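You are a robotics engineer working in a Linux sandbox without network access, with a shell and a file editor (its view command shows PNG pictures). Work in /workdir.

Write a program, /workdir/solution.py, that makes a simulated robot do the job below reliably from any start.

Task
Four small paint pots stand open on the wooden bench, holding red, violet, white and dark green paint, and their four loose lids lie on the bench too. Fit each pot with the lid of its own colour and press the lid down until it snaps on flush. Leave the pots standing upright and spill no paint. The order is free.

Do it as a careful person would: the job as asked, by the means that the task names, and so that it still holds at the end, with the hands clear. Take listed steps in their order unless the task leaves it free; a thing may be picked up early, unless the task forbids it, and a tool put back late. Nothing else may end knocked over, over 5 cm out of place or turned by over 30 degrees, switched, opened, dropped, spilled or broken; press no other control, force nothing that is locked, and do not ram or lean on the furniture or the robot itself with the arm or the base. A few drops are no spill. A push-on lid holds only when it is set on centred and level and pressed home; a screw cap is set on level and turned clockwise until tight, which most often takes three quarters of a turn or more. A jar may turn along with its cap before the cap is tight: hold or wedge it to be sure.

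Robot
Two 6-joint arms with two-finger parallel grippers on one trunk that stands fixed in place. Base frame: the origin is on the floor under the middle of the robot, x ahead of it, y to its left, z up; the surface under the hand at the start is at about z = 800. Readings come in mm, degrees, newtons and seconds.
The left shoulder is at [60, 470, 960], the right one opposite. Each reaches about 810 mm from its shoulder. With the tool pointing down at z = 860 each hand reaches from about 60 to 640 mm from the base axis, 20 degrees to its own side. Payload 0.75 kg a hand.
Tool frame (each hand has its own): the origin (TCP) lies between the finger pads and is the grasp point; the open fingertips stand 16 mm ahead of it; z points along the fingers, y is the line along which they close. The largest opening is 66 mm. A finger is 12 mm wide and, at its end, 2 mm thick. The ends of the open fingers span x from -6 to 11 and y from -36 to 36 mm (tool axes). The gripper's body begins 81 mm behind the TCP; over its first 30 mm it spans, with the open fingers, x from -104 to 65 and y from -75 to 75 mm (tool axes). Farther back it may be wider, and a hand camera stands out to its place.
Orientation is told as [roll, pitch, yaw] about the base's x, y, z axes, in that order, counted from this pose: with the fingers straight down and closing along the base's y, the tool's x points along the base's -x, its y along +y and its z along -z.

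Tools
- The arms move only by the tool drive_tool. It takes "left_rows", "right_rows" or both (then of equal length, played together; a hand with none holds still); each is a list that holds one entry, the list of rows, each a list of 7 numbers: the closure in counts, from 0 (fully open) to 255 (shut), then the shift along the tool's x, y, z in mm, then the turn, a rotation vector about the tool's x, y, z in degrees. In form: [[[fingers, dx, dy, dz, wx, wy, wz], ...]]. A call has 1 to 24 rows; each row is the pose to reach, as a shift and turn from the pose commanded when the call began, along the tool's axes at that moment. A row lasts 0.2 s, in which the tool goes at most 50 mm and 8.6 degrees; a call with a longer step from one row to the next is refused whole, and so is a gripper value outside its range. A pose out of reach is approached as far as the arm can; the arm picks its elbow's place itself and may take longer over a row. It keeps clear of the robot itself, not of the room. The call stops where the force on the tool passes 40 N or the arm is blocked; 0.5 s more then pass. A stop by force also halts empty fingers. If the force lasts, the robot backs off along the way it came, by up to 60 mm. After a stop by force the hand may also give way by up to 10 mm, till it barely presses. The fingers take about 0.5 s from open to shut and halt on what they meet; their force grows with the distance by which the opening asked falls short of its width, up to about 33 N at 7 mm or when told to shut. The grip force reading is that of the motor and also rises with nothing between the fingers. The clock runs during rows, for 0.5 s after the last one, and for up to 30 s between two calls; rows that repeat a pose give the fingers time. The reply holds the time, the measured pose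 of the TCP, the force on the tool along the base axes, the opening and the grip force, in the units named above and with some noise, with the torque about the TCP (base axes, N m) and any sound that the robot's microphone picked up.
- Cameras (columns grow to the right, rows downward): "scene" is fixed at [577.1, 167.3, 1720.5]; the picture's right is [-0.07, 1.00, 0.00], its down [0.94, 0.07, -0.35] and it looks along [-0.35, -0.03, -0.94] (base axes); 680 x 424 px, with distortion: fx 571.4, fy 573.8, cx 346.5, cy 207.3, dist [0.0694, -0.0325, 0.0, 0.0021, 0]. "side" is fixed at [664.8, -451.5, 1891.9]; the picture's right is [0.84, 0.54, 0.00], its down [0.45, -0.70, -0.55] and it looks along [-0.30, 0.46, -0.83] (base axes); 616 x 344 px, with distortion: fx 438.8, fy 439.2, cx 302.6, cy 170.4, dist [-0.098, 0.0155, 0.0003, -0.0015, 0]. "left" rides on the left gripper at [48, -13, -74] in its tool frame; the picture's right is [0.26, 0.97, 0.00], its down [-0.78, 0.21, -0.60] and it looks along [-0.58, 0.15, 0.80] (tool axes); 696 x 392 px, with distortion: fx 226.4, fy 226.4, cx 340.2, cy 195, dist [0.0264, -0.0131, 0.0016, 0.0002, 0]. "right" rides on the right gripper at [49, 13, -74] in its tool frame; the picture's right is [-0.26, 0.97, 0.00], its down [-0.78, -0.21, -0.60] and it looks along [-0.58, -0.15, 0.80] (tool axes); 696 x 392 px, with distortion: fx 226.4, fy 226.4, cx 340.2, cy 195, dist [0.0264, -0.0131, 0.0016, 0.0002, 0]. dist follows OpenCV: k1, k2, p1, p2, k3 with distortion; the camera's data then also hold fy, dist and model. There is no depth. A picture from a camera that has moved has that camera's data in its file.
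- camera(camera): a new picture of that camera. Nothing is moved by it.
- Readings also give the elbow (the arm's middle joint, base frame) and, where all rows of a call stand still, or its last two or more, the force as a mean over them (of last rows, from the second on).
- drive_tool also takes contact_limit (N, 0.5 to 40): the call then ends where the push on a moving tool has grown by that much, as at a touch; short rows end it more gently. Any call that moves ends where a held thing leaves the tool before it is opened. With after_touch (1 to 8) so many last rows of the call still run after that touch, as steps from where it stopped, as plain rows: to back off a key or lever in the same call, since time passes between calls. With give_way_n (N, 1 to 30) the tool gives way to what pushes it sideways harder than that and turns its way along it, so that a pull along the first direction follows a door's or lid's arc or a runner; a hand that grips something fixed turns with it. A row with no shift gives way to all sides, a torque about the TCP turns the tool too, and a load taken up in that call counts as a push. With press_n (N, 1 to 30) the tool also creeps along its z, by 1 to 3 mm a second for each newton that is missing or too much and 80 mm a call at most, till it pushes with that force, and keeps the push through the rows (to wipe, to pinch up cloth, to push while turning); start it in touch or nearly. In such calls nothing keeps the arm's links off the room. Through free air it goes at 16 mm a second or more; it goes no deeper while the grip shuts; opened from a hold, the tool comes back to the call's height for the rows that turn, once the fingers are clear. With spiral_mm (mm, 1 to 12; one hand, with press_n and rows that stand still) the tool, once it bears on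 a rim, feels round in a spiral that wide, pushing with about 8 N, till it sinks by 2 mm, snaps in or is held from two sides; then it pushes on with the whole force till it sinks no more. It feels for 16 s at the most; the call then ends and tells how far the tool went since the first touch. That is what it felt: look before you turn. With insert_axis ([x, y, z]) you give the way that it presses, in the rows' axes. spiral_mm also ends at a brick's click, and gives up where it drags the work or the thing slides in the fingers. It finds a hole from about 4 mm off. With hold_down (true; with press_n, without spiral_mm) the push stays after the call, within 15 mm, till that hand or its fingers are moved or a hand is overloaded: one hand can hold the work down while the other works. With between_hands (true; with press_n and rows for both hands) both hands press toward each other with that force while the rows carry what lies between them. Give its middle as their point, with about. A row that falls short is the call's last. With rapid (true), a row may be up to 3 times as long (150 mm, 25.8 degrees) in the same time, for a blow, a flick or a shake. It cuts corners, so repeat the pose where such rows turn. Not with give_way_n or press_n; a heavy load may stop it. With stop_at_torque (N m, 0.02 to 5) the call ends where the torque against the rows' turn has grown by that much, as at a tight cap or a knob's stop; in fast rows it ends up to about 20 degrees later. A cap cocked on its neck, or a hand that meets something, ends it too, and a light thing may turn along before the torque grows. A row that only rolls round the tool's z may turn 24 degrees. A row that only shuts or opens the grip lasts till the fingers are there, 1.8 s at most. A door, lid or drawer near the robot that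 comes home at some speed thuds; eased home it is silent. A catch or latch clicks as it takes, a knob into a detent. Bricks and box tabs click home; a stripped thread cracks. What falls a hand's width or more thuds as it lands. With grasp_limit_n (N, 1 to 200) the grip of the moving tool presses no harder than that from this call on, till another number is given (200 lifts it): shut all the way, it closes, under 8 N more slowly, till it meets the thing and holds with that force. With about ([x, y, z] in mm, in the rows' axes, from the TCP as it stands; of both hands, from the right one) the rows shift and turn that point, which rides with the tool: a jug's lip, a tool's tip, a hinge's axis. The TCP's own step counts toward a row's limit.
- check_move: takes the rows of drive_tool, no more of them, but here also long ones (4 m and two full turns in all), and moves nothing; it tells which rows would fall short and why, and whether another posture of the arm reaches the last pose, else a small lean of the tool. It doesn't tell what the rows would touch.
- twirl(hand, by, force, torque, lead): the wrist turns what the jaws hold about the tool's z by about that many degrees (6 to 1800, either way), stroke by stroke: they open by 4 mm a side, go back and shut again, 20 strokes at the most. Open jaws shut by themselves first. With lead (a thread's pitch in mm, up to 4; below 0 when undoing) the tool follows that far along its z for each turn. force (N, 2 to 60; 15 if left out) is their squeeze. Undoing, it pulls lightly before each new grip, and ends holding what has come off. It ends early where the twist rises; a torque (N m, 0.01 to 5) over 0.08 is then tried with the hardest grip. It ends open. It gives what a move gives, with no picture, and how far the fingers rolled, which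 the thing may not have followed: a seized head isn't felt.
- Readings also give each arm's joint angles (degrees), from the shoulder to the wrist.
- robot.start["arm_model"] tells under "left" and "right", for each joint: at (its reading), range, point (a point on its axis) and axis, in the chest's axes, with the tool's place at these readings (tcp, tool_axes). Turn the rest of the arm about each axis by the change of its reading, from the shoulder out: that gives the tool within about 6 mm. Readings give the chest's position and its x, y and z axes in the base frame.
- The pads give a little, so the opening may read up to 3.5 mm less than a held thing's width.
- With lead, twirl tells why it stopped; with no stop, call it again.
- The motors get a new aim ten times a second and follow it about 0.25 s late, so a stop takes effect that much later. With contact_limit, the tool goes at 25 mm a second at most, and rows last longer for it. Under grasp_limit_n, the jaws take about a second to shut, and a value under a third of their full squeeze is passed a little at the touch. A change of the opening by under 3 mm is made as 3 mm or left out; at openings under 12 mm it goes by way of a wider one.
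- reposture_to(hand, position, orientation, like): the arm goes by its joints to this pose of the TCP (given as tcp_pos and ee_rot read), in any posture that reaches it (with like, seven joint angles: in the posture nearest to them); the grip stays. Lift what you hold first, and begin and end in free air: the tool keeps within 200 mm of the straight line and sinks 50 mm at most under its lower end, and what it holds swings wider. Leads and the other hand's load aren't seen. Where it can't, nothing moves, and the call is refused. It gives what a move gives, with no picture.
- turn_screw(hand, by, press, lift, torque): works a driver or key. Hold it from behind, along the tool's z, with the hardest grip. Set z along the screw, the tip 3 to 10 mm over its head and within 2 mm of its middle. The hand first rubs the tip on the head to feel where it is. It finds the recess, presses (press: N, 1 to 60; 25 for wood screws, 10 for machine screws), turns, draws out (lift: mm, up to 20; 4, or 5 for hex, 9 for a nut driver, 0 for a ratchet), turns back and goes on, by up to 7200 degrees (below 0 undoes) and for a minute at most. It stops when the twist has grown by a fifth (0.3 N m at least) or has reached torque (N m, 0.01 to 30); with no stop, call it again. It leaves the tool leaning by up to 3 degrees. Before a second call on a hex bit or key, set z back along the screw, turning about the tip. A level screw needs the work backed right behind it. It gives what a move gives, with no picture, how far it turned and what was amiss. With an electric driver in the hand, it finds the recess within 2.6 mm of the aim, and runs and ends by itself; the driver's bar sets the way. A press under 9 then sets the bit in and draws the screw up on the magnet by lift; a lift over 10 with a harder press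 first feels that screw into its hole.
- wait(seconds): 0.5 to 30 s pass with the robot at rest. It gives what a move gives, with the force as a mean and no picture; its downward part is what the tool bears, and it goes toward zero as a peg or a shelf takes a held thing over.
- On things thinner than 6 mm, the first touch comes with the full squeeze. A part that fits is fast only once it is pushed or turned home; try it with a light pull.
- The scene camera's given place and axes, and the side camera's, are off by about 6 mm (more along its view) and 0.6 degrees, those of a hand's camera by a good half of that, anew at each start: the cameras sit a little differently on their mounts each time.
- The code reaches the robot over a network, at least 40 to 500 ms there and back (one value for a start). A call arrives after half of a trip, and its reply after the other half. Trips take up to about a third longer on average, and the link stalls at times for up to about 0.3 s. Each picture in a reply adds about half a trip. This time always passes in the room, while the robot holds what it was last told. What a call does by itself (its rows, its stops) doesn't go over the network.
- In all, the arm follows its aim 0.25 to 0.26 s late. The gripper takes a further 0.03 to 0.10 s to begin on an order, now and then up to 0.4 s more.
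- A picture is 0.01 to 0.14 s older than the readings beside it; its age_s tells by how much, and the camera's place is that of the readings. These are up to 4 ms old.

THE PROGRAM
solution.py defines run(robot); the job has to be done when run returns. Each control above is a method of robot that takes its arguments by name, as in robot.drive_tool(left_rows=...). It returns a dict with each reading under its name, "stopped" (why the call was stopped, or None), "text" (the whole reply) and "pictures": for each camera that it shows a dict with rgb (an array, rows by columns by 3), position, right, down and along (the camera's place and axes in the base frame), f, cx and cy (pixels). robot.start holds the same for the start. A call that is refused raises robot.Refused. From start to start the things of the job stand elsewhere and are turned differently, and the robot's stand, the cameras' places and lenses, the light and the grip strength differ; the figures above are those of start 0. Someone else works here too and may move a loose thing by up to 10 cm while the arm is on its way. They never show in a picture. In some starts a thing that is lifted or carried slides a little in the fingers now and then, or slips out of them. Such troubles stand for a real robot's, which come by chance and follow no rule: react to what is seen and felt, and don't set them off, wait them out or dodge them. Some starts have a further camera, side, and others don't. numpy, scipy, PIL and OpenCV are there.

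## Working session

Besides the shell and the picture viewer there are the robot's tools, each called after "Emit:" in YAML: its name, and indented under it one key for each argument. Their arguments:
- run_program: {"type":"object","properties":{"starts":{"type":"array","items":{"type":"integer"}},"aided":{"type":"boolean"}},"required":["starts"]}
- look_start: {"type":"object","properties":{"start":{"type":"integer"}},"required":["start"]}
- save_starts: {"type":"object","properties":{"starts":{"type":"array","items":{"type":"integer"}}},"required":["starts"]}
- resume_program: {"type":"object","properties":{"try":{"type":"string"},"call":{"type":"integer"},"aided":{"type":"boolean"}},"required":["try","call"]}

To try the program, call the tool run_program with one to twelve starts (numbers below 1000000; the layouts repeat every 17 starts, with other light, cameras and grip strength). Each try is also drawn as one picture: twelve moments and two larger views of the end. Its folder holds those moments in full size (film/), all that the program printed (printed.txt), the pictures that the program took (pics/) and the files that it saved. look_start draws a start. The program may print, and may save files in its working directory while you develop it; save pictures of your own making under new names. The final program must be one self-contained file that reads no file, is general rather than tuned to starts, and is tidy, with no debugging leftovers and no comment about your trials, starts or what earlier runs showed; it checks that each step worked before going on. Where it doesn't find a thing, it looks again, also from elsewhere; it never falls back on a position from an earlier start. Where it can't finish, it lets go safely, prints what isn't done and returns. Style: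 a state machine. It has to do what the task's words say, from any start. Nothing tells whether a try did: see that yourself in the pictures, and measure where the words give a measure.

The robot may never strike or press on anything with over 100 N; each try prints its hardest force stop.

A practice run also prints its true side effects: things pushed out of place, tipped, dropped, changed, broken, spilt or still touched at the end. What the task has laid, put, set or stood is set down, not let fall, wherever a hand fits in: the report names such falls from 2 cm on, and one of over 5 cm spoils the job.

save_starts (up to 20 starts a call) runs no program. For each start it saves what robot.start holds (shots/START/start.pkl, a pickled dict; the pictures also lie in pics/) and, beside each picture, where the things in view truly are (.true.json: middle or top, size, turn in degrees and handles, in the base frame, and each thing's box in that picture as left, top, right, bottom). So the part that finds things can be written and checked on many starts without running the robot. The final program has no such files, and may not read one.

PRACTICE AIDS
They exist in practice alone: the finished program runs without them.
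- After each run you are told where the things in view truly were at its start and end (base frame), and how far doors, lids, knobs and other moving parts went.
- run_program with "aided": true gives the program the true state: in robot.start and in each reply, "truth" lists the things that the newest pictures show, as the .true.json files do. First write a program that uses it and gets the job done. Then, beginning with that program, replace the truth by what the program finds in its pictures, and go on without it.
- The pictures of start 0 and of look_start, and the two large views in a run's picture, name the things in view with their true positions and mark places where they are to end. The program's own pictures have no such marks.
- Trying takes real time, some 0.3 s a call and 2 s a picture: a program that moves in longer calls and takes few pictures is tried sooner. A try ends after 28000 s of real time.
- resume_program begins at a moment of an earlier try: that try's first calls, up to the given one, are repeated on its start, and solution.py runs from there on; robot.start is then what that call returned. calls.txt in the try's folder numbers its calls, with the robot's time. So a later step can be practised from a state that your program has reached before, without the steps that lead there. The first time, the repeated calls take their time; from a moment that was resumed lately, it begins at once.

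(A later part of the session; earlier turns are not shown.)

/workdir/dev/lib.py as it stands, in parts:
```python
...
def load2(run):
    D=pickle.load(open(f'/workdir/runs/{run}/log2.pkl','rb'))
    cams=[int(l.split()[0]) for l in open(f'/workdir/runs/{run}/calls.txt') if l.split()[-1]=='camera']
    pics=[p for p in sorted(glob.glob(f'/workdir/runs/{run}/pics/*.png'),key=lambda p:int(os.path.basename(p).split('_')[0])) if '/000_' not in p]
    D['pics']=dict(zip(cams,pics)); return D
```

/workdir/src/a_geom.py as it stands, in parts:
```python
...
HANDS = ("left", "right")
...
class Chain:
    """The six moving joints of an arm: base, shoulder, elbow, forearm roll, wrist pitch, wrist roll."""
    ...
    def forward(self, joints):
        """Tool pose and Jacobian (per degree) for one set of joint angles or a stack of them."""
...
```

```bash
cd /workdir/dev; cat > t13.py <<'E'
from lib import *
for run in sys.argv[1:]:
  D=load2(run)
  for h in HANDS:
    ch=Chain(D['start'],h); B=[e for e in D['log'] if e['kind']=='bear' and e['hand']==h]
    E=np.array([e['aim']-e['joints'] for e in B]); T=[]
    for e in B:
        J=ch.forward(e['joints'])[1]; T.append(-(e['F']@J[:3]*180/np.pi/1000+np.array(e['M'])@J[3:]))
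    T=np.array(T); print(h,len(B),B[-1]['edges'].ravel())
    for k in range(6):
        p=np.polyfit(E[:,k],T[:,k],1); print('  ',k,p,'res',np.std(T[:,k]-np.polyval(p,E[:,k])).round(2),'range',E[:,k].min().round(2),E[:,k].max().round(2))
E
python3 t13.py 018_start0
```

```text
left 17 [-0.23 -2.3  -0.78 -0.22 -0.18 -0.31  0.16  0.02 -0.02  0.35  0.16  0.25]
   0 [-0.86  0.11] res 0.27 range -0.19 0.11
   1 [ 7.26 -1.29] res 1.31 range 0.16 1.12
   2 [9.48 3.18] res 1.31 range -0.95 0.78
   3 [ 0.35 -0.  ] res 0.12 range -0.17 0.18
   4 [ 5.87 -2.47] res 1.21 range -0.15 0.49
   5 [ 0.17 -0.02] res 0.07 range -0.19 0.39
right 16 [-0.19 -2.25 -0.69 -0.33 -0.09 -0.02  0.13 -0.03 -0.01  0.29 -0.11  0.18]
   0 [-2.37  0.38] res 0.48 range -0.17 0.06
   1 [ 8.81 -1.21] res 1.29 range 0.18 1.44
   2 [6.39 1.01] res 1.33 range -0.79 1.48
   3 [ 0.02 -0.13] res 0.12 range -0.2 0.39
   4 [ 5.11 -2.34] res 1.5 range -0.22 0.34
   5 [0.01 0.05] res 0.06 range -0.45 0.32
```

```bash
cd /workdir && ls && wc -l src/*.py && cat src/a_geom.py src/b_cam.py
```

```text
dev
pics
runs
shots
solution.py
src
start0
  179 src/a_geom.py
  186 src/b_cam.py
  219 src/c_see.py
  219 src/d_arm.py
   93 src/e_plan.py
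  255 src/f_job.py
 1151 total
"""Fit four paint pots with their own lids and press each lid home.

Lengths are in mm, angles in degrees, forces in N; a pose is a 4 x 4 matrix in the base frame.
"""
from collections import Counter
from copy import copy
from dataclasses import dataclass
from itertools import product

import cv2
import numpy as np
from scipy import ndimage
from scipy.spatial.transform import Rotation

COLOURS = ("red", "violet", "white", "dark green")
HANDS = ("left", "right")

# The bench and the things on it. Pots and lids are rounded squares (superellipses).
BENCH_Z = 800.0
BENCH_AREA = (270.0, 650.0, -420.0, 520.0)  # x and y range in which things are looked for
SQUARENESS = 3.3
LID_RADIUS, LID_HEIGHT = 26.9, 7.0
POT_RADIUS, POT_HEIGHT = 24.4, 59.6
LID_OVERLAP = 3.6  # how far a closed lid reaches down over the rim

# The gripper, in the tool's frame.
TIP_Z = 16.0
FULL_OPENING = 66.0
FINGER = ((16, -5, 7, 3), (0, -9, 11, 10), (-20, -16, 17, 19), (-45, -24, 24, 27), (-62, -28, 28, 30))  # z, x from, x to, thickness
BODY = (((-25, 25), (-78, 78), (-110, -70)), ((35, 66), (-32, 32), (-100, -55)), ((-104, -25), (-28, 28), (-125, -75)))

UP = np.array([0.0, 0.0, 1.0])
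TOOL_DOWN = np.diag([-1.0, 1.0, -1.0])


# ---------------------------------------------------------------- geometry

def turn(*vector):
    """Rotation matrix of a rotation vector."""
    return Rotation.from_rotvec(vector, degrees=True).as_matrix()


def turn_vector(matrix):
    return Rotation.from_matrix(matrix).as_rotvec(degrees=True)


def pose(position=(0, 0, 0), rotation=np.eye(3)):
    matrix = np.eye(4)
    matrix[:3, :3], matrix[:3, 3] = rotation, position
    return matrix


def flat_pose(x, y, z, yaw):
    return pose((x, y, z), turn(0, 0, yaw))


def shifted(matrix, shift):
    return pose(shift) @ matrix


def inverse(matrix):
    return np.linalg.inv(matrix)


def nudged(matrix, values):
    """A pose shifted and turned along its own axes."""
    return matrix @ pose(values[:3], turn(*values[3:6]))


def carry(matrix, points):
    """Points given in a pose's frame, told in the frame of that pose."""
    return points @ matrix[:3, :3].T + matrix[:3, 3]


def pose_gap(start, goal):
    """Shift and turn (base axes) that lead from one pose to another."""
    return np.r_[goal[:3, 3] - start[:3, 3], turn_vector(goal[:3, :3] @ start[:3, :3].T)]


def distance(first, second):
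    """How far two poses lie apart, seen from above."""
    return np.linalg.norm(first[:2, 3] - second[:2, 3])


def yaw_of(matrix):
    return np.degrees(np.arctan2(matrix[1, 0], matrix[0, 0]))


def tilt_of(matrix):
    return np.degrees(np.arccos(np.clip(matrix[2, 2], -1, 1)))


def square_angle(angle):
    """An angle reduced to -45..45: a square looks the same every quarter turn."""
    return (angle + 45) % 90 - 45


def attitude(azimuth, lean):
    """Tool rotation: fingers down, leaning about their closing line towards the azimuth."""
    return turn(0, 0, azimuth) @ turn(0, -lean, 0) @ TOOL_DOWN


def outline(radius, count=96):
    """Points and outward normals of a rounded square in the plane z = 0."""
    angle = (np.arange(count) + 0.5) * 2 * np.pi / count
    way = np.stack([np.cos(angle), np.sin(angle), 0 * angle], 1)
    points = radius * way / (np.abs(way) ** SQUARENESS).sum(1, keepdims=True) ** (1 / SQUARENESS)
    normals = np.sign(way) * np.abs(way) ** (SQUARENESS - 1)
    return points, normals / np.linalg.norm(normals, axis=1, keepdims=True)


def finger_points(side, opening):
    """Corners of one finger (side 1 or -1) in the tool's frame."""
    return np.array([(x, side * (opening / 2 + y), z)
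                     for z, x0, x1, thickness in FINGER for x in (x0, x1) for y in (0, thickness)], float)


def robust_fit(residuals, start, spread, scale, rounds, weights=1.0):
    """Gauss-Newton fit with Cauchy weights and a prior of the given spread about zero."""
    values = np.array(start, float)
    spread = np.asarray(spread, float)
    for _ in range(rounds):
        now = residuals(values)
        slopes = np.stack([(residuals(values + step) - now) / 1e-3 for step in np.eye(len(values)) * 1e-3], 1)
        weighted = slopes * (weights / (scale ** 2 + now ** 2))[:, None]
        values -= np.linalg.solve(weighted.T @ slopes + np.diag(spread ** -2), weighted.T @ now + values / spread ** 2)
    return values


# ---------------------------------------------------------------- kinematics

class Chain:
    """The six moving joints of an arm: base, shoulder, elbow, forearm roll, wrist pitch, wrist roll."""

    MOVING = [0, 1, 3, 4, 5, 6]

    def __init__(self, start, hand):
        model = start["arm_model"][hand]
        chest = pose(start["chest position"], np.transpose(start["chest axes"]))
        axes = np.array(model["axis"])[self.MOVING] @ chest[:3, :3].T
        self.axes = axes / np.linalg.norm(axes, axis=1, keepdims=True)
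        self.points = carry(chest, np.array(model["point"])[self.MOVING])
        self.origin = np.array(model["at"])[self.MOVING]
        self.limits = np.array(model["range"])[self.MOVING].T
        tool = chest @ pose(model["tcp"], np.transpose(model["tool_axes"]))
        self.tool = pose(tool[:3, 3], turn(*turn_vector(tool[:3, :3])))
        self.skews = [np.cross(np.eye(3), axis) for axis in self.axes]

    def forward(self, joints):
        """Tool pose and Jacobian (per degree) for one set of joint angles or a stack of them."""
        angles = np.radians(np.asarray(joints) - self.origin)
        frame = np.broadcast_to(np.eye(4), angles.shape[:-1] + (4, 4))
        axes, points = [], []
        for k, skew in enumerate(self.skews):
            axes.append(frame[..., :3, :3] @ self.axes[k])
            points.append(frame[..., :3, :3] @ self.points[k] + frame[..., :3, 3])
            angle = angles[..., k, None, None]
            link = np.zeros(frame.shape)
            link[..., :3, :3] = np.eye(3) + np.sin(angle) * skew + (1 - np.cos(angle)) * (skew @ skew)
            link[..., :3, 3] = self.points[k] - link[..., :3, :3] @ self.points[k]
            link[..., 3, 3] = 1
            frame = frame @ link
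        tool = frame @ self.tool
        axes = np.stack(axes, -2)
        levers = np.cross(axes, tool[..., None, :3, 3] - np.stack(points, -2)) * np.pi / 180
        return tool, np.concatenate([levers, axes], -1).swapaxes(-1, -2)

    def approach(self, goal, guess):
        """Joint angles near the guess that bring the tool nearest to the goal, and by how much it misses."""
        joints = np.array(guess, float)
        for _ in range(30):
            tool, jacobian = self.forward(joints)
            gap = pose_gap(tool, goal)
            miss = np.abs(gap).max()
            if miss < 1e-3:
                break
            step = np.linalg.solve(jacobian.T @ jacobian + min(1e-2, 1e-2 * miss) * np.eye(6), jacobian.T @ gap)
            joints += step * min(1.0, 25 / np.abs(step).max())
        return joints, miss


# ---------------------------------------------------------------- pictures

class View:
    """A picture with its lens and the pose of its camera."""

    def __init__(self, picture):
        self.rgb = np.ascontiguousarray(picture["rgb"], dtype=np.uint8)
        self.grey = self.rgb.astype(np.float32).mean(2)
        axes = np.transpose([picture["right"], picture["down"], picture["along"]])
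        self.pose = pose(picture["position"], turn(*turn_vector(axes)))
        self.focus = np.array([picture["f"], picture.get("fy", picture["f"])])
        self.centre = np.array([picture["cx"], picture["cy"]])
        self.distortion = np.array(picture.get("dist", [0.0] * 5), float)
        self.free = np.ones(self.rgb.shape[:2], np.uint8)  # where the gripper does not block the view

    def pixels(self, local):
        """Where points given in the camera's frame appear."""
        depth = np.maximum(local[..., 2], 1.0)
        x, y = local[..., 0] / depth, local[..., 1] / depth
        r2 = np.minimum(x * x + y * y, 4.0)
        k1, k2, p1, p2, k3 = self.distortion
        gain = 1 + r2 * (k1 + r2 * (k2 + r2 * k3))
        bent = [x * gain + 2 * p1 * x * y + p2 * (r2 + 2 * x * x), y * gain + p1 * (r2 + 2 * y * y) + 2 * p2 * x * y]
        return np.stack(bent, -1) * self.focus + self.centre

    def project(self, points):
        return self.pixels(carry(inverse(self.pose), points))

    def rays(self, pixels):
        """Unit rays through pixels, in the camera's frame."""
        lens = np.array([[self.focus[0], 0, self.centre[0]], [0, self.focus[1], self.centre[1]], [0, 0, 1]])
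        flat = cv2.undistortPoints(np.reshape(pixels, (-1, 1, 2)).astype(float), lens, self.distortion).reshape(-1, 2)
        rays = np.c_[flat, np.ones(len(flat))]
        return rays / np.linalg.norm(rays, axis=1, keepdims=True)

    def hidden_by(self, solids, margin):
        """Mask of the pixels that convex solids (corner points in the camera's frame) cover."""
        mask = np.zeros(self.free.shape, np.uint8)
        for corners in solids:
            cv2.fillConvexPoly(mask, cv2.convexHull(np.rint(self.pixels(corners)).astype(np.int32)), 1)
        return cv2.dilate(mask, np.ones((2 * margin + 1,) * 2, np.uint8))


def sample(image, pixels):
    """Image values at a grid of pixel positions; zero outside the image."""
    pixels = np.clip(pixels, -5000, 5000).astype(np.float32)
    return cv2.remap(image, pixels[..., 0], pixels[..., 1], cv2.INTER_LINEAR)


class Calibration:
    """Finds how the tool and its camera truly stand, from features that the hand's pictures share.

    The unknowns are the offset of each joint, its sag under the arm's weight, the camera's seat on the
    gripper and the height of the bench. Features on the bench must meet there; others must have rays that meet.
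    """

    SPREAD = np.array([0.01, 1.5, 1.5, 3, 3, 3] + [0.01, 0.5, 0.5, 0.5, 0.5, 0.01] + [0.4] * 3 + [4] * 3 + [3.0])
    PARTNERS = 8
    MATCHES_PER_PAIR = 120
    LEAST_GAIN = 0.12

    def __init__(self, chain, seat):
        self.chain = chain
        self.read_seat = seat
        self.values = np.zeros(len(self.SPREAD))
        self.views = []
        self.pairs = np.zeros((0, 2), int)
        self.rays = np.zeros((0, 2, 3))
        self.detector = cv2.SIFT_create(1500, contrastThreshold=0.012, edgeThreshold=8)

    def joint_error(self, joints, values):
        weight_lever = self.chain.forward(joints)[1][..., 2, :] / 7
        return values[:6] + values[6:12] * weight_lever

    def tool(self, joints, values=None):
        """True pose of the tool at joint readings, with the bench at BENCH_Z."""
        values = self.values if values is None else values
        return shifted(self.chain.forward(joints + self.joint_error(joints, values))[0], values[18] * UP)

    def joints_for(self, tool, guess):
        """Joint readings at which the tool truly has a pose, or None."""
        true_joints, miss = self.chain.approach(shifted(tool, -self.values[18] * UP), guess)
        if miss > 0.01:
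            return None
        joints = true_joints
        for _ in range(3):
            joints = true_joints - self.joint_error(joints, self.values)
        return joints

    def seat(self, values=None):
        values = self.values if values is None else values
        return pose(values[15:18], turn(*values[12:15])) @ self.read_seat

    def add(self, view):
        """Match a new view with the earlier ones that stand nearest and with a few others."""
        spots, looks = self.detector.detectAndCompute(cv2.cvtColor(view.rgb, cv2.COLOR_RGB2GRAY), view.free)
        small = [k for k, spot in enumerate(spots) if spot.size < 12]
        if len(small) < 10:
            return
        view.spots = view.rays(np.array([spots[k].pt for k in small]) - 0.25)  # SIFT tells a quarter pixel too much
        view.looks = np.sqrt(looks[small] / looks[small].sum(1, keepdims=True))
        order = np.argsort([np.linalg.norm(pose_gap(view.pose, old.pose) * [1, 1, 1, 2, 2, 2]) for old in self.views])
        picks = np.unique(np.geomspace(1, max(len(order), 1), self.PARTNERS).astype(int)) - 1
        for k in order if len(order) <= self.PARTNERS else order[picks]:
            old = self.views[k]
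            likeness = view.looks @ old.looks.T
            best = likeness.argmax(1)
            second, first = np.sqrt(np.maximum(2 - 2 * np.partition(likeness, -2, 1)[:, -2:], 1e-9)).T
            moved = np.linalg.norm(view.spots - old.spots[best], axis=1) > 0.01
            good = np.flatnonzero((likeness.argmax(0)[best] == np.arange(len(best))) & (first < 0.75 * second) & moved)
            good = good[np.argsort(first[good])][:self.MATCHES_PER_PAIR]
            self.pairs = np.r_[self.pairs, np.tile([len(self.views), k], (len(good), 1))]
            self.rays = np.r_[self.rays, np.stack([view.spots[good], old.spots[best[good]]], 1)]
        self.views.append(view)

    def lines(self, values, which):
        """Origins and directions of both rays of the chosen matches."""
        cameras = (self.tool(np.array([view.joints for view in self.views]), values) @ self.seat(values))[self.pairs[which]]
        return cameras[..., :3, 3], np.einsum("npij,npj->npi", cameras[..., :3, :3], self.rays[which])

    def misses(self, values, which):
        """By how many pixels the rays of matches pass each other."""
        origins, ways = self.lines(values, which)
        across = np.cross((origins[:, 1] - origins[:, 0])[:, None], ways)
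        return (across[:, 0] * ways[:, 1]).sum(1) / np.sqrt((across ** 2).sum((1, 2)) + 1e-3) * self.views[0].focus[0]

    def crossings(self, values, which):
        """Where the rays of matches cross, and by how many pixels a millimetre of height shows there."""
        origins, ways = self.lines(values, which)
        across = np.cross(ways[:, 0], ways[:, 1])
        parallax = np.linalg.norm(across, axis=1) + 1e-9
        lengths = (np.cross(origins[:, 1] - origins[:, 0], ways[:, 1]) * across).sum(1) / parallax ** 2
        points = origins[:, 0] + ways[:, 0] * lengths[:, None]
        return points, self.views[0].focus[0] * parallax / np.maximum(lengths, 50) / np.sqrt(2)

    def fit(self, scale, with_bench=True):
        """Improve the unknowns with the matches that agree to about so many pixels."""
        meeting = np.flatnonzero(np.abs(self.misses(self.values, slice(None))) < 6 * scale)
        points, gain = self.crossings(self.values, meeting)
        low = with_bench & (gain > self.LEAST_GAIN) & (np.abs(points[:, 2] - BENCH_Z) < 2.5)

        def residuals(values):
            heights = self.crossings(values, meeting[low])[0][:, 2] - BENCH_Z
            return np.r_[self.misses(values, meeting), heights * gain[low]]

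        self.values = robust_fit(residuals, self.values, self.SPREAD, scale, rounds=3)
        for view in self.views:
            view.pose = self.tool(view.joints) @ self.seat()

    def bench_height(self):
        """Height of the lowest crowded level among the matched features."""
        points, gain = self.crossings(self.values, np.abs(self.misses(self.values, slice(None))) < 0.6)
        x, _, z = points.T
        heights = z[(gain > self.LEAST_GAIN) & (np.abs(z - BENCH_Z) < 30) & (x > BENCH_AREA[0] + 30)]
        if len(heights) < 20:
            return None
        crowd = (np.abs(heights[:, None] - heights) < 1.0).sum(1)
        level = heights[crowd >= 0.3 * crowd.max()].min()
        for _ in range(3):
            level = np.median(heights[np.abs(heights - level) < 2.0])
        return level

    def solve(self):
        """Fit the unknowns afresh. False if the pictures do not bear the result out."""
        if len(self.pairs) < 200:
            return False
        self.values = np.zeros(len(self.SPREAD))
        for scale in (4, 2, 1, 0.4):
            self.fit(scale, with_bench=False)
        height = self.bench_height()
        if height is None:
            return False
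        self.values[18] += BENCH_Z - height
        self.fit(0.3)
        return np.mean(np.abs(self.misses(self.values, slice(None))) < 0.5) > 0.4

    def improve(self, views):
        """Take in new views, but for those with the arm nearly straight, where its readings are poor."""
        for view in views:
            if view.joints[2] > 33:
                self.add(view)
        self.fit(0.3)
        for view in views:
            view.pose = self.tool(view.joints) @ self.seat()
```

```bash
cd /workdir && cat src/c_see.py
```

```text
# ---------------------------------------------------------------- outlines

def find_edges(view, points, reach, contrast):
    """The strongest edge within reach of each point of a closed outline: its pixel, the normal and a weight."""
    pixels = view.project(points)
    along = np.roll(pixels, -1, 0) - np.roll(pixels, 1, 0)
    normals = along[:, ::-1] * [1, -1] / (np.linalg.norm(along, axis=1, keepdims=True) + 1e-9)
    steps = np.arange(-reach - 2, reach + 2.1, 0.25)
    grid = pixels[:, None] + steps[:, None] * normals[:, None]
    profiles = ndimage.gaussian_filter1d(sample(view.rgb.astype(np.float32), grid) @ contrast, 1.0, axis=0, mode="wrap")
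    slopes = np.linalg.norm(ndimage.gaussian_filter1d(profiles, 2.5, axis=1, order=1, mode="nearest"), axis=2) * 4
    peaks = (slopes >= np.roll(slopes, 1, 1)) & (slopes > np.roll(slopes, -1, 1)) & (np.abs(steps) <= reach)
    best = np.argmax(peaks * slopes * np.exp(-0.5 * (steps / reach) ** 2), 1).clip(1, len(steps) - 2)
    before, top, after = (slopes[np.arange(len(points)), best + k] for k in (-1, 0, 1))
    offsets = steps[best] + 0.125 * (after - before) / np.maximum(2 * top - before - after, 1e-6)
    seen = peaks.any(1) & (sample(view.free, grid).min(1) > 0)
    return pixels + np.where(seen, offsets, 0)[:, None] * normals, normals, seen * top / np.hypot(top, 6.0)


def fit_outline(views, radius, start, spread, contrast=np.eye(3), reaches=(6, 3, 2, 2)):
    """Pose of a rounded square whose outline meets the edges in the views, and the share that does in each."""
    rim = outline(radius, 160)[0]
    values = np.zeros(6)
    for reach in reaches:
        edges = [find_edges(view, carry(nudged(start, values), rim), reach, contrast) for view in views]

        def gaps(values):
            points = carry(nudged(start, values), rim)
            return np.array([((view.project(points) - pixels) * normals).sum(1) for view, (pixels, normals, _) in zip(views, edges)])

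        weights = np.array([weight for *_, weight in edges])
        values = robust_fit(lambda v: gaps(v).ravel(), values, spread, reach / 5, 3, weights.ravel() ** 2 / 4)
    return nudged(start, values), ((np.abs(gaps(values)) < 1.0) * weights).mean(1)


# ---------------------------------------------------------------- finding things

@dataclass(frozen=True)
class Shape:
    """The top outline of a kind of thing."""
    name: str
    radius: float
    height: float
    shade: float  # how much of its contrast in brightness counts, beside that in colour

    @property
    def contrast(self):
        return np.eye(3) - (1 - self.shade) / 3


LOOSE_LID = Shape("lid", LID_RADIUS, BENCH_Z + LID_HEIGHT, 1.0)
OPEN_POT = Shape("pot", POT_RADIUS, BENCH_Z + POT_HEIGHT, 0.15)
LIDDED_POT = Shape("lidded pot", LID_RADIUS, BENCH_Z + POT_HEIGHT + LID_HEIGHT - LID_OVERLAP, 1.0)

# Tints (log of red and of blue over green), counted from the tint of the bench.
TINTS = {"red": (0.95, 0.2), "violet": (-0.11, 0.68), "white": (-0.28, 0.24), "dark green": (-0.9, 0.07), None: (0.0, -0.05)}
LEVEL = [9, 9, 0.2, 0.01, 0.01, 9]  # how far a fit may move a thing that stands on the bench


def level_grid(area, height, step=1.0):
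    x, y = np.meshgrid(np.arange(area[0], area[1], step), np.arange(area[2], area[3], step), indexing="ij")
    return np.stack([x, y, np.full(x.shape, height)], -1)


def edge_map(views, grid):
    """Edge directions (as complex numbers of twice the angle) on a level grid, and how well it is seen."""
    edges, cover = np.zeros(grid.shape[:2], complex), np.zeros(grid.shape[:2])
    for view in views:
        pixels = view.project(grid)
        flat = cv2.GaussianBlur(sample(view.rgb.astype(np.float32), pixels), (0, 0), 0.9)
        along_x, along_y = np.gradient(flat, axis=(0, 1))
        sight = view.pose[:3, 3] - grid
        sharpness = np.minimum(view.focus[0] * sight[..., 2] / (sight ** 2).sum(-1), 1.0) ** 2
        weight = cv2.erode(sample(view.free, pixels), np.ones((7, 7), np.uint8)) * sharpness
        edges += weight * ((along_x + 1j * along_y) ** 2).sum(-1) / ((along_x ** 2 + along_y ** 2).sum(-1) + 30)
        cover += weight
    return edges / (cover + 0.15), cover


def outline_peaks(views, shape, area):
    """Poses at which the views show the outline of a shape, the clearest first, each with its score."""
    margin = 34
    grid = level_grid(np.add(area, [-margin, margin, -margin, margin]), shape.height)
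    edges = edge_map(views, grid)[0]
    parts = edges.real.astype(np.float32), edges.imag.astype(np.float32)
    rim, normals = outline(shape.radius, 360)
    yaws, scores = np.arange(-45, 45, 7.5), []
    for yaw in yaws:
        x, y, _ = np.rint(rim @ turn(0, 0, yaw).T).astype(int).T + margin
        template = np.zeros((2 * margin + 1,) * 2, complex)
        np.add.at(template, (x, y), ((normals[:, 0] + 1j * normals[:, 1]) * np.exp(1j * np.radians(yaw))) ** 2 / len(rim))
        scores.append(sum(cv2.filter2D(part, -1, kernel.astype(np.float32)) for part, kernel in zip(parts, (template.real, template.imag))))
    inner = np.s_[margin:-margin, margin:-margin]
    best, turns = np.max(scores, 0)[inner], np.argmax(scores, 0)[inner]
    peaks = np.argwhere((best == ndimage.maximum_filter(best, 41)) & (best > 0.42))
    found = [(flat_pose(*grid[inner][i, j], yaws[turns[i, j]]), best[i, j]) for i, j in peaks]
    return sorted(found, key=lambda peak: -peak[1])


def tint(colour):
    logs = np.log(colour + 8.0)
    return logs[..., [0, 2]] - logs[..., [1]]


def colours_at(view, points):
    pixels = view.project(points.reshape(1, -1, 3))
    return sample(view.rgb, pixels)[sample(view.free, pixels) > 0].astype(float)


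def bench_colour(view):
    wood = colours_at(view, level_grid((300, 530, -400, 500), BENCH_Z, 8.0))
    return np.median(wood, 0) if len(wood) > 20 else None


def tint_of(views, place):
    """Tint within an outline, counted from the bench's; darker pixels are preferred, as they do not glare."""
    inside = carry(place, level_grid((-14, 15, -14, 15), 0.0, 2.0))
    tints = []
    for view in views:
        seen, wood = colours_at(view, inside), bench_colour(view)
        if len(seen) > 80 and wood is not None:
            tints.append(tint(np.percentile(seen, 35, 0)) - tint(wood))
    return np.median(tints, 0) if tints else np.zeros(2)


def find_things(views, area):
    """The lids and pots that the views show in an area, as {(shape, colour): (pose, score)}."""
    peaks = [(shape, place, score) for shape in (OPEN_POT, LIDDED_POT, LOOSE_LID) for place, score in outline_peaks(views, shape, area)]
    # The paint in a pot can pass for a lid on the bench, so pots go first.
    peaks.sort(key=lambda peak: -peak[2] - 0.2 * (peak[0] is not LOOSE_LID))
    found = {}
    for shape, place, score in peaks:
        seen = tint_of(views, place)
        colour = min(TINTS, key=lambda name: np.linalg.norm(seen - TINTS[name]))
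        if colour and (shape, colour) not in found and all(distance(place, other) > 42 for other, _ in found.values()):
            found[shape, colour] = place, score
    return found


def around(place, reach):
    x, y = np.rint(place[:2, 3])
    return x - reach, x + reach, y - reach, y + reach


def in_sight(view, place, radius):
    """The share of an outline that lies in a view and is not hidden by the hand."""
    return sample(view.free, view.project(carry(place, outline(radius + 3, 32)[0]))[None]).mean()


def measure(views, shape, place):
    """Exact pose of a standing thing near a guess, or None unless every view that should show it does."""
    views = [view for view in views if in_sight(view, place, shape.radius) > 0.5]
    if not views:
        return None
    place, shares = fit_outline(views, shape.radius, place, LEVEL, shape.contrast)
    agreed = all(share > 0.42 * in_sight(view, place, shape.radius) for view, share in zip(views, shares))
    return place if agreed else None


class LidFace:
    """The pattern on a lid's top, by which the lid is followed between the fingers in any light."""

    STEP = 0.6

    def __init__(self, view, place):
        self.grid = self.level(LID_RADIUS + 1, LID_RADIUS + 1)
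        pattern, seen = self.pattern(view, place, self.grid)
        self.inside = seen & ((np.abs(self.grid / (LID_RADIUS - 1.8)) ** SQUARENESS).sum(-1) < 1)
        self.known = pattern * self.inside[..., None]

    def level(self, reach_x, reach_y):
        x, y = (self.STEP * (np.rint(reach / self.STEP) + 0.5) for reach in (reach_x, reach_y))
        return level_grid((-x + self.STEP / 2, x, -y + self.STEP / 2, y), 0.0, self.STEP)

    @staticmethod
    def pattern(view, place, grid):
        """Slopes of brightness in the plane of a lid, strong ones all alike, and where that plane is seen."""
        pixels = view.project(carry(place, grid))
        slopes = np.stack(np.gradient(cv2.GaussianBlur(np.log(sample(view.grey, pixels) + 8), (0, 0), 1.0)), -1)
        seen = sample(view.free, pixels) > 0
        return slopes / np.sqrt((slopes ** 2).sum(-1, keepdims=True) + 0.04 ** 2) * seen[..., None], seen

    def search(self, view, guess):
        """The best match among the ways in which a held lid can move: along its x and z and about its y."""
        wide = self.level(LID_RADIUS + 19, LID_RADIUS + 5)
        middle = (np.array(wide.shape[:2]) - self.grid.shape[:2]) / 2
        matches = []
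        for depth, pivot in product(np.arange(-8, 9, 2), np.arange(-36, 37, 4)):
            plane = nudged(guess, [0, 0, depth, 0, pivot, 0])
            scores = cv2.matchTemplate(self.pattern(view, plane, wide)[0], self.known, cv2.TM_CCORR)
            shift = (np.unravel_index(scores.argmax(), scores.shape) - middle) * self.STEP
            matches.append((scores.max(), nudged(plane, [*shift, 0, 0, 0, 0])))
        return max(matches, key=lambda match: match[0])[1]

    def fit(self, view, guess):
        """Exact pose of the outline near a guess, and how alike the pattern is there (1 at most)."""
        place = fit_outline([view], LID_RADIUS, guess, [3, 3, 3, 2, 5, 5], reaches=(4, 3, 3, 2, 2, 2))[0]
        found = self.pattern(view, place, self.grid)[0] * self.inside[..., None]
        return place, (found * self.known).sum() / (np.linalg.norm(found) * np.linalg.norm(self.known) + 1e-9)

    def find(self, view, guess):
        """Pose of the lid in a view, or None."""
        place, likeness = self.fit(view, guess)
        if likeness < 0.55:
            place, likeness = max((place, likeness), self.fit(view, self.search(view, guess)), key=lambda match: match[1])
        return place if likeness > 0.28 else None


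def clutter(views, place):
    """The share of the spots beside a lid, where the fingertips come down along its y, that is not bare bench."""
    spots = np.concatenate([level_grid((-10, 11, side * 34 - 5, side * 34 + 6), -4.0, 1.5) for side in (1, -1)])
    shares = []
    for view in views:
        seen, wood = colours_at(view, carry(place, spots)), bench_colour(view)
        if len(seen) > 150 and wood is not None:
            shares.append(np.mean(np.linalg.norm(tint(seen) - tint(wood), axis=1) > 0.2))
    return np.median(shares) if shares else 0.0
```

```bash
cd /workdir && cat src/d_arm.py src/e_plan.py
```

```text
# ---------------------------------------------------------------- moving an arm

TRAVEL_Z = 915.0


class Setback(Exception):
    """A step did not go as it should; the arm is at rest."""


class Arm:
    """One arm, steered joint by joint.

    Friction keeps a joint still as long as its aim leads it by an amount within a band. To move, the aim
    leads by the band's edge; to stay, by its middle. The edges are learned from every move.
    """

    ROW_SHIFT, ROW_TURN, CALL_ROWS = 25.0, 7.0, 24
    STIFFNESS = np.array([3.0, 4.5, 2.0, 0.6, 0.6, 0.3])  # N m for each degree by which an aim leads

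    def __init__(self, robot, hand):
        self.robot, self.hand = robot, hand
        self.side = 1 if hand == "left" else -1
        self.chain = Chain(robot.start, hand)
        self.calibration = Calibration(self.chain, inverse(self.chain.tool) @ View(robot.start["pictures"][hand]).pose)
        self.edges = np.array([[-0.2, -2.1, -1.2, -0.2, -0.35, -0.25], [0.2, -0.2, 0.0, 0.2, 0.4, 0.25]])
        self.closure = 0
        self.grip = None  # pose of the held lid in the tool's frame
        self.snapped = False
        self.at_home = False
        self.last_view = None
        self.read(robot.start)
        self.aim = self.joints

    def read(self, reply):
        rotation = Rotation.from_euler("xyz", reply[self.hand + "_ee_rot"], degrees=True).as_matrix() @ TOOL_DOWN
        rough = np.array(reply[self.hand + "_joint angles"])[Chain.MOVING]
        self.joints = self.chain.approach(pose(reply[self.hand + "_tcp_pos"], rotation), rough)[0]
        self.opening = reply[self.hand + "_gripper_width"]
        self.force = np.array(reply[self.hand + "_contact_force"])
        self.snapped |= any("heard" in line and "snap" in line for line in reply["text"].splitlines())

    @property
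    def tool(self):
        return self.calibration.tool(self.joints)

    def load(self, joints):
        """How a posture scales each joint's band: the shoulder's grows with the reach."""
        tool = self.chain.forward(joints)[0]
        scale = np.ones(6)
        scale[1] = np.linalg.norm((carry(tool, np.array([0, 0, -100.0])) - self.chain.points[1])[:2]) / 420
        return scale

    def lead(self, joints, way):
        """By how much the aims have to lead for a way of -1 (down), 0 (still) or 1 (up) in each joint."""
        low, high = self.edges * self.load(joints)
        return (low + high) / 2 + (high - low) / 2 * way

    def send(self, aims):
        """Drive through joint aims, a row for each and more where they lie far apart. False on a stop."""
        spaced = [self.aim]
        for aim in aims:
            spaced += self.rows_between(spaced[-1], aim, 45.0, 8.2)
        self.at_home = False
        for first in range(1, len(spaced), self.CALL_ROWS):
            part = spaced[first:first + self.CALL_ROWS]
            steps = inverse(self.chain.forward(self.aim)[0]) @ self.chain.forward(np.array(part))[0]
            rows = [[self.closure, *step[:3, 3].tolist(), *turn_vector(step[:3, :3]).tolist()] for step in steps]
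            reply = self.robot.drive_tool(**{self.hand + "_rows": [rows]})
            self.read(reply)
            self.aim = self.joints if reply["stopped"] else part[-1]
            if reply["stopped"]:
                return False
        return True

    def rows_between(self, start, end, shift, angle=ROW_TURN):
        """Joint angles from one posture to another, spaced to fit into rows."""
        tools = self.chain.forward(np.linspace(start, end, 9))[0]
        gaps = np.array([pose_gap(a, b) for a, b in zip(tools, tools[1:])])
        count = 8 * max(np.linalg.norm(gaps[:, :3], axis=1).max() / shift, np.linalg.norm(gaps[:, 3:], axis=1).max() / angle)
        return list(np.linspace(start, end, int(count) + 2)[1:])

    def follow(self, postures, shift=ROW_SHIFT):
        """Take the joints through postures and leave them at rest. False if the robot stopped on the way."""
        path = [self.joints]
        for posture in postures:
            path += self.rows_between(path[-1], posture, shift)
        ways = [np.clip((b - a) / 0.02, -1, 1) for a, b in zip(path, path[1:])]
        aims = [joints + self.lead(joints, way) for joints, way in zip(path[1:], ways)]
        if not self.send(aims + [aims[-1]] * 2 + [path[-1] + self.lead(path[-1], 0)]):
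            return False
        # A joint that went steadily one way at the end shows that edge of its band.
        travel = path[-1] - path[max(len(path) - 4, 0)]
        shown = (aims[-1] - self.joints) / self.load(self.joints)
        for k in np.flatnonzero((np.abs(travel) > 0.5) & (ways[-1] * np.sign(travel) == 1)):
            edge = int(travel[k] > 0)
            self.edges[edge, k] += np.clip(0.3 * (shown[k] - self.edges[edge, k]), -0.2, 0.2)
        return True

    def move(self, postures, shift=ROW_SHIFT):
        """Follow postures through free air. Friction alone can set off a force stop, so one is not final."""
        for _ in range(3):
            if self.follow(postures, shift):
                return
            nearest = np.argmin([np.abs(posture - self.joints).max() for posture in postures])
            postures = postures[min(nearest + 1, len(postures) - 1):]
        raise Setback("the arm is blocked")

    def swung(self, joints, height):
        """Posture in which the shoulder alone has taken the tool so much higher."""
        goal = self.calibration.tool(joints)[2, 3] + height
        joints = joints.copy()
        for _ in range(3):
            joints[1] += (goal - self.calibration.tool(joints)[2, 3]) / self.chain.forward(joints)[1][2, 1]
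        return joints

    def raised(self, joints, height):
        """Posture with the tool straight above its place; it tips with the shoulder, so the elbow stays bent."""
        swung = self.swung(joints, height)
        goal = pose(self.calibration.tool(joints)[:3, 3] + height * UP, self.calibration.tool(swung)[:3, :3])
        straight = self.calibration.joints_for(goal, swung)
        return swung if straight is None else straight

    def shortfall(self, joints):
        """By how much a posture is too low to travel over the pots."""
        return max(TRAVEL_Z - self.calibration.tool(joints)[2, 3], 0.0)

    def rise(self):
        height = self.shortfall(self.joints)
        if height > 8:
            self.move([self.raised(self.joints, height * part) for part in (0.1, 0.3, 0.6, 1.0)], 15)

    def travel(self, goal):
        """Go up, across and straight down to a posture."""
        self.rise()
        height = self.shortfall(goal)
        above = self.raised(goal, height)
        self.move([self.swung(joints, self.shortfall(joints)) for joints in np.linspace(self.joints, above, 7)[1:]])
        if height > 1:
            self.move([self.raised(goal, height * part) for part in (0.6, 0.3, 0.0)], 12)

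    def bear(self, posture, force, rows):
        """Aim at a posture and, on top, for a downward force, each joint taking its share. False on a stop."""
        torques = -force * self.chain.forward(posture)[1][2] * 180 / np.pi / 1000
        way = np.eye(6)[1] * np.sign(torques[1] or 1.0)
        aim = posture + self.lead(posture, way) + torques / self.STIFFNESS
        return self.send(list(np.linspace(self.aim, aim, rows + 1)[1:]) + [aim] * 2)

    def landing(self, joints, goal):
        """Posture in which the shoulder alone has brought the held lid down to the height of a goal."""
        for _ in range(2):
            joints = self.swung(joints, goal[2, 3] - (self.calibration.tool(joints) @ self.grip)[2, 3])
        return joints

    def line_up(self, goal):
        """Trim the wrist, which has the least friction, until the held lid will land on a goal."""
        def error(joints):
            return pose_gap(goal, self.calibration.tool(self.landing(joints, goal)) @ self.grip)[[0, 1, 5]]

        for attempt in range(10):
            start, miss = self.joints, error(self.joints)
            if np.hypot(*miss[:2]) < 0.3 + 0.04 * attempt and abs(miss[2]) < 1.2:
                return
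            slopes = np.transpose([error(start + 0.1 * step) - miss for step in np.eye(6)[3:]]) / 0.1
            trim = np.r_[0, 0, 0, -np.linalg.solve(slopes, miss)]
            trim[np.abs(trim) < [0, 0, 0, 0.05, 0.05, 0.6]] = 0
            gap = (self.calibration.tool(start + trim) @ self.grip)[2, 3] - goal[2, 3]
            self.follow([start + trim if 6.5 < gap < 14 else self.swung(start + trim, 10 - gap)], 2)

    def relax(self):
        """Stop pushing."""
        self.send([self.joints + self.lead(self.joints, 0)] * 2)

    def set_fingers(self, closure):
        self.closure = closure
        self.send([self.aim] * 3)

    def home(self):
        """Go to the waiting pose beside the work, where the commanded pose becomes exactly known."""
        self.rise()
        position = [250.0, self.side * 420.0, 1060.0]
        self.aim = self.chain.approach(pose(position, TOOL_DOWN), [15.0, -10, 100, 0, 90, 15])[0]
        self.read(self.robot.reposture_to(hand=self.hand, position=position, orientation=[0.0, 0.0, 0.0],
                                          like=np.insert(self.aim, 2, 0.0).tolist()))
        self.at_home = True

    def joints_for(self, tool):
        """Posture for a pose of the tool, within the joints' ranges; or None."""
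        bearing = np.degrees(np.arctan2(*(tool[:2, 3] - self.chain.points[1, :2])[::-1]))
        azimuth = np.degrees(np.arctan2(-tool[0, 1], tool[1, 1]))
        roll = (self.side * (azimuth - bearing) + 180) % 360 - 180
        joints = self.calibration.joints_for(tool, [-self.side * bearing, 25, 65, 0, 75, roll])
        low, high = self.chain.limits
        return joints if joints is not None and np.all((joints > low + 8) & (joints < high - 8)) else None

    def mask_hand(self, view, grip=None):
        """Mark what the fingers hide in a view, and what a lid with that pose in the tool's frame hides."""
        solids = [finger_points(side, self.opening) for side in (1, -1)]
        if grip is not None:
            rim = outline(LID_RADIUS + 1, 24)[0]
            solids.append(carry(grip, np.r_[rim, rim - LID_HEIGHT * UP]))
        view.free = 1 - view.hidden_by([carry(inverse(self.calibration.seat()), solid) for solid in solids], 4)

    def look(self):
        """A picture from the hand. If it holds a lid, the lid is found anew between the fingers."""
        view = View(self.robot.camera(camera=self.hand)["pictures"][self.hand])
        view.joints = self.chain.approach(view.pose @ inverse(self.calibration.read_seat), self.joints)[0]
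        tool = self.calibration.tool(view.joints)
        view.pose = tool @ self.calibration.seat()
        self.mask_hand(view)
        if self.grip is not None:
            lid = find_held_lid(view, tool @ self.grip) if self.opening > 2 * LID_RADIUS - 8 else None
            if lid is None:
                raise Setback("the lid is not seen between the fingers")
            self.grip = inverse(tool) @ lid
            self.mask_hand(view, self.grip)
        self.last_view = view
        return view


# ---------------------------------------------------------------- planning

LEANS = (0, 8, 16, 24, 30, 36, 42, -12, -24, -34)

# x, y, z, azimuth, lean and bank of the left hand's survey poses; the right hand's are their mirror images.
SURVEY = ((380, 230, 1030, 0, 0, 0), (420, 310, 980, 0, 18, 0), (410, 260, 980, 25, 0, 0), (420, 230, 980, 0, 0, 15),
          (380, 180, 960, 0, -8, 0), (400, 170, 980, 10, 5, -15), (440, 140, 990, -10, 15, 0), (380, 120, 990, -45, 0, 0),
          (470, 80, 960, -40, 25, 0), (430, 220, 970, -105, 0, 0))
SECOND_SURVEY = ((320, 90, 1010, -20, 0, 0), (310, 330, 1010, 0, -10, 0), (450, 460, 1030, 0, 0, 0), (520, 300, 1000, 20, 10, 0),
                 (490, 170, 980, -60, 15, 0), (420, 30, 980, -50, 22, 0), (380, 160, 1000, 70, 0, 0))


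def survey_postures(arm, poses):
    tools = [pose((x, arm.side * y, z), attitude(arm.side * azimuth, lean) @ turn(arm.side * bank, 0, 0))
             for x, y, z, azimuth, lean, bank in poses]
    return [joints for joints in map(arm.joints_for, tools) if joints is not None and joints[2] > 35]


def planned_grip(lean):
    """Pose of a lid in the tool's frame when leaning fingers take it with their lowest corners on the bench."""
    contact = np.array([1 + lean / 12, 0, TIP_Z - LID_HEIGHT / 2 + abs(lean) / 20])
    rotation = attitude(0, lean)
    return inverse(pose(-LID_HEIGHT / 2 * UP - rotation @ contact, rotation))


def hand_points():
    """Points all over the open gripper, in the tool's frame."""
    boxes = [point for box in BODY for point in product(*(np.linspace(low, high, 2 + (high - low) // 15) for low, high in box))]
    return np.vstack([boxes, finger_points(1, FULL_OPENING), finger_points(-1, FULL_OPENING)])


HAND_POINTS = hand_points()


def clearance(tool, pots):
    """Least gap between the gripper and the pots."""
    points = carry(tool, HAND_POINTS)
    gaps = [np.maximum(np.linalg.norm(points[:, :2] - pot[:2, 3], axis=1) - LID_RADIUS - 2, points[:, 2] - LIDDED_POT.height).min()
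            for pot in pots]
    return min(gaps, default=np.inf)


@dataclass
class Station:
    """A posture that brings a held lid to a pose, and how awkward it is."""
    joints: np.ndarray
    lid: np.ndarray
    cost: float


def best_station(arm, grip, place, pots, side_cost=lambda lid: 0.0):
    """The easiest of the four ways in which a hand can bring a lid to a place; or None."""
    stations = []
    for quarter in range(4):
        lid = place @ pose(rotation=turn(0, 0, 90 * quarter))
        tool = lid @ inverse(grip)
        joints = arm.joints_for(tool)
        gap = clearance(tool, pots)
        if joints is not None and joints[2] > 15 and gap > 4:
            strain = np.maximum([(60 - joints[2]) / 12, abs(joints[3]) / 40, (abs(joints[5]) - 60) / 80, (20 - gap) / 8], 0)
            stations.append(Station(joints, lid, (strain ** 2).sum() + side_cost(lid)))
    return min(stations, key=lambda station: station.cost, default=None)


def on_top(pot):
    """Pose of a lid that closes a pot."""
    return flat_pose(*pot[:2, 3], LIDDED_POT.height, yaw_of(pot))


def lookouts(arm, joints, place, shape):
    """Postures above a working posture that show a thing well: from one side, from the other and from the middle."""
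    working = arm.calibration.tool(joints)
    frame = turn(0, 0, np.degrees(np.arctan2(-working[0, 1], working[1, 1])))
    trial = copy(arm.last_view)
    arm.mask_hand(trial, arm.grip)
    least_bend = min(joints[2] - 4, 48)
    postures = []
    for offsets in ((45, 65, 85), (-45, -65, -85), (-20, 0, 20)):
        options = []
        for sideways, ahead, height, tip in product(offsets, (-70, -45, -20, 0, 20), (0, 30, 60), (-8, 0, 10, 20)):
            position = np.r_[place[:2, 3], TRAVEL_Z + height] + frame @ [ahead, sideways, 0]
            tool = pose(position, working[:3, :3] @ turn(0, tip, 0))
            trial.pose = tool @ arm.calibration.seat()
            sight = trial.pose[:3, 3] - place[:3, 3]
            options.append((in_sight(trial, place, shape.radius + 1) ** 4 * sight[2] / np.linalg.norm(sight) ** 1.5, tool))
        for _, tool in sorted(options, key=lambda option: -option[0]):
            posture = arm.joints_for(tool)
            if posture is not None and posture[2] > least_bend and abs(posture[5] - joints[5]) < 90:
                postures.append(posture)
                break
    return postures or [arm.raised(joints, arm.shortfall(joints) + 20)]
```

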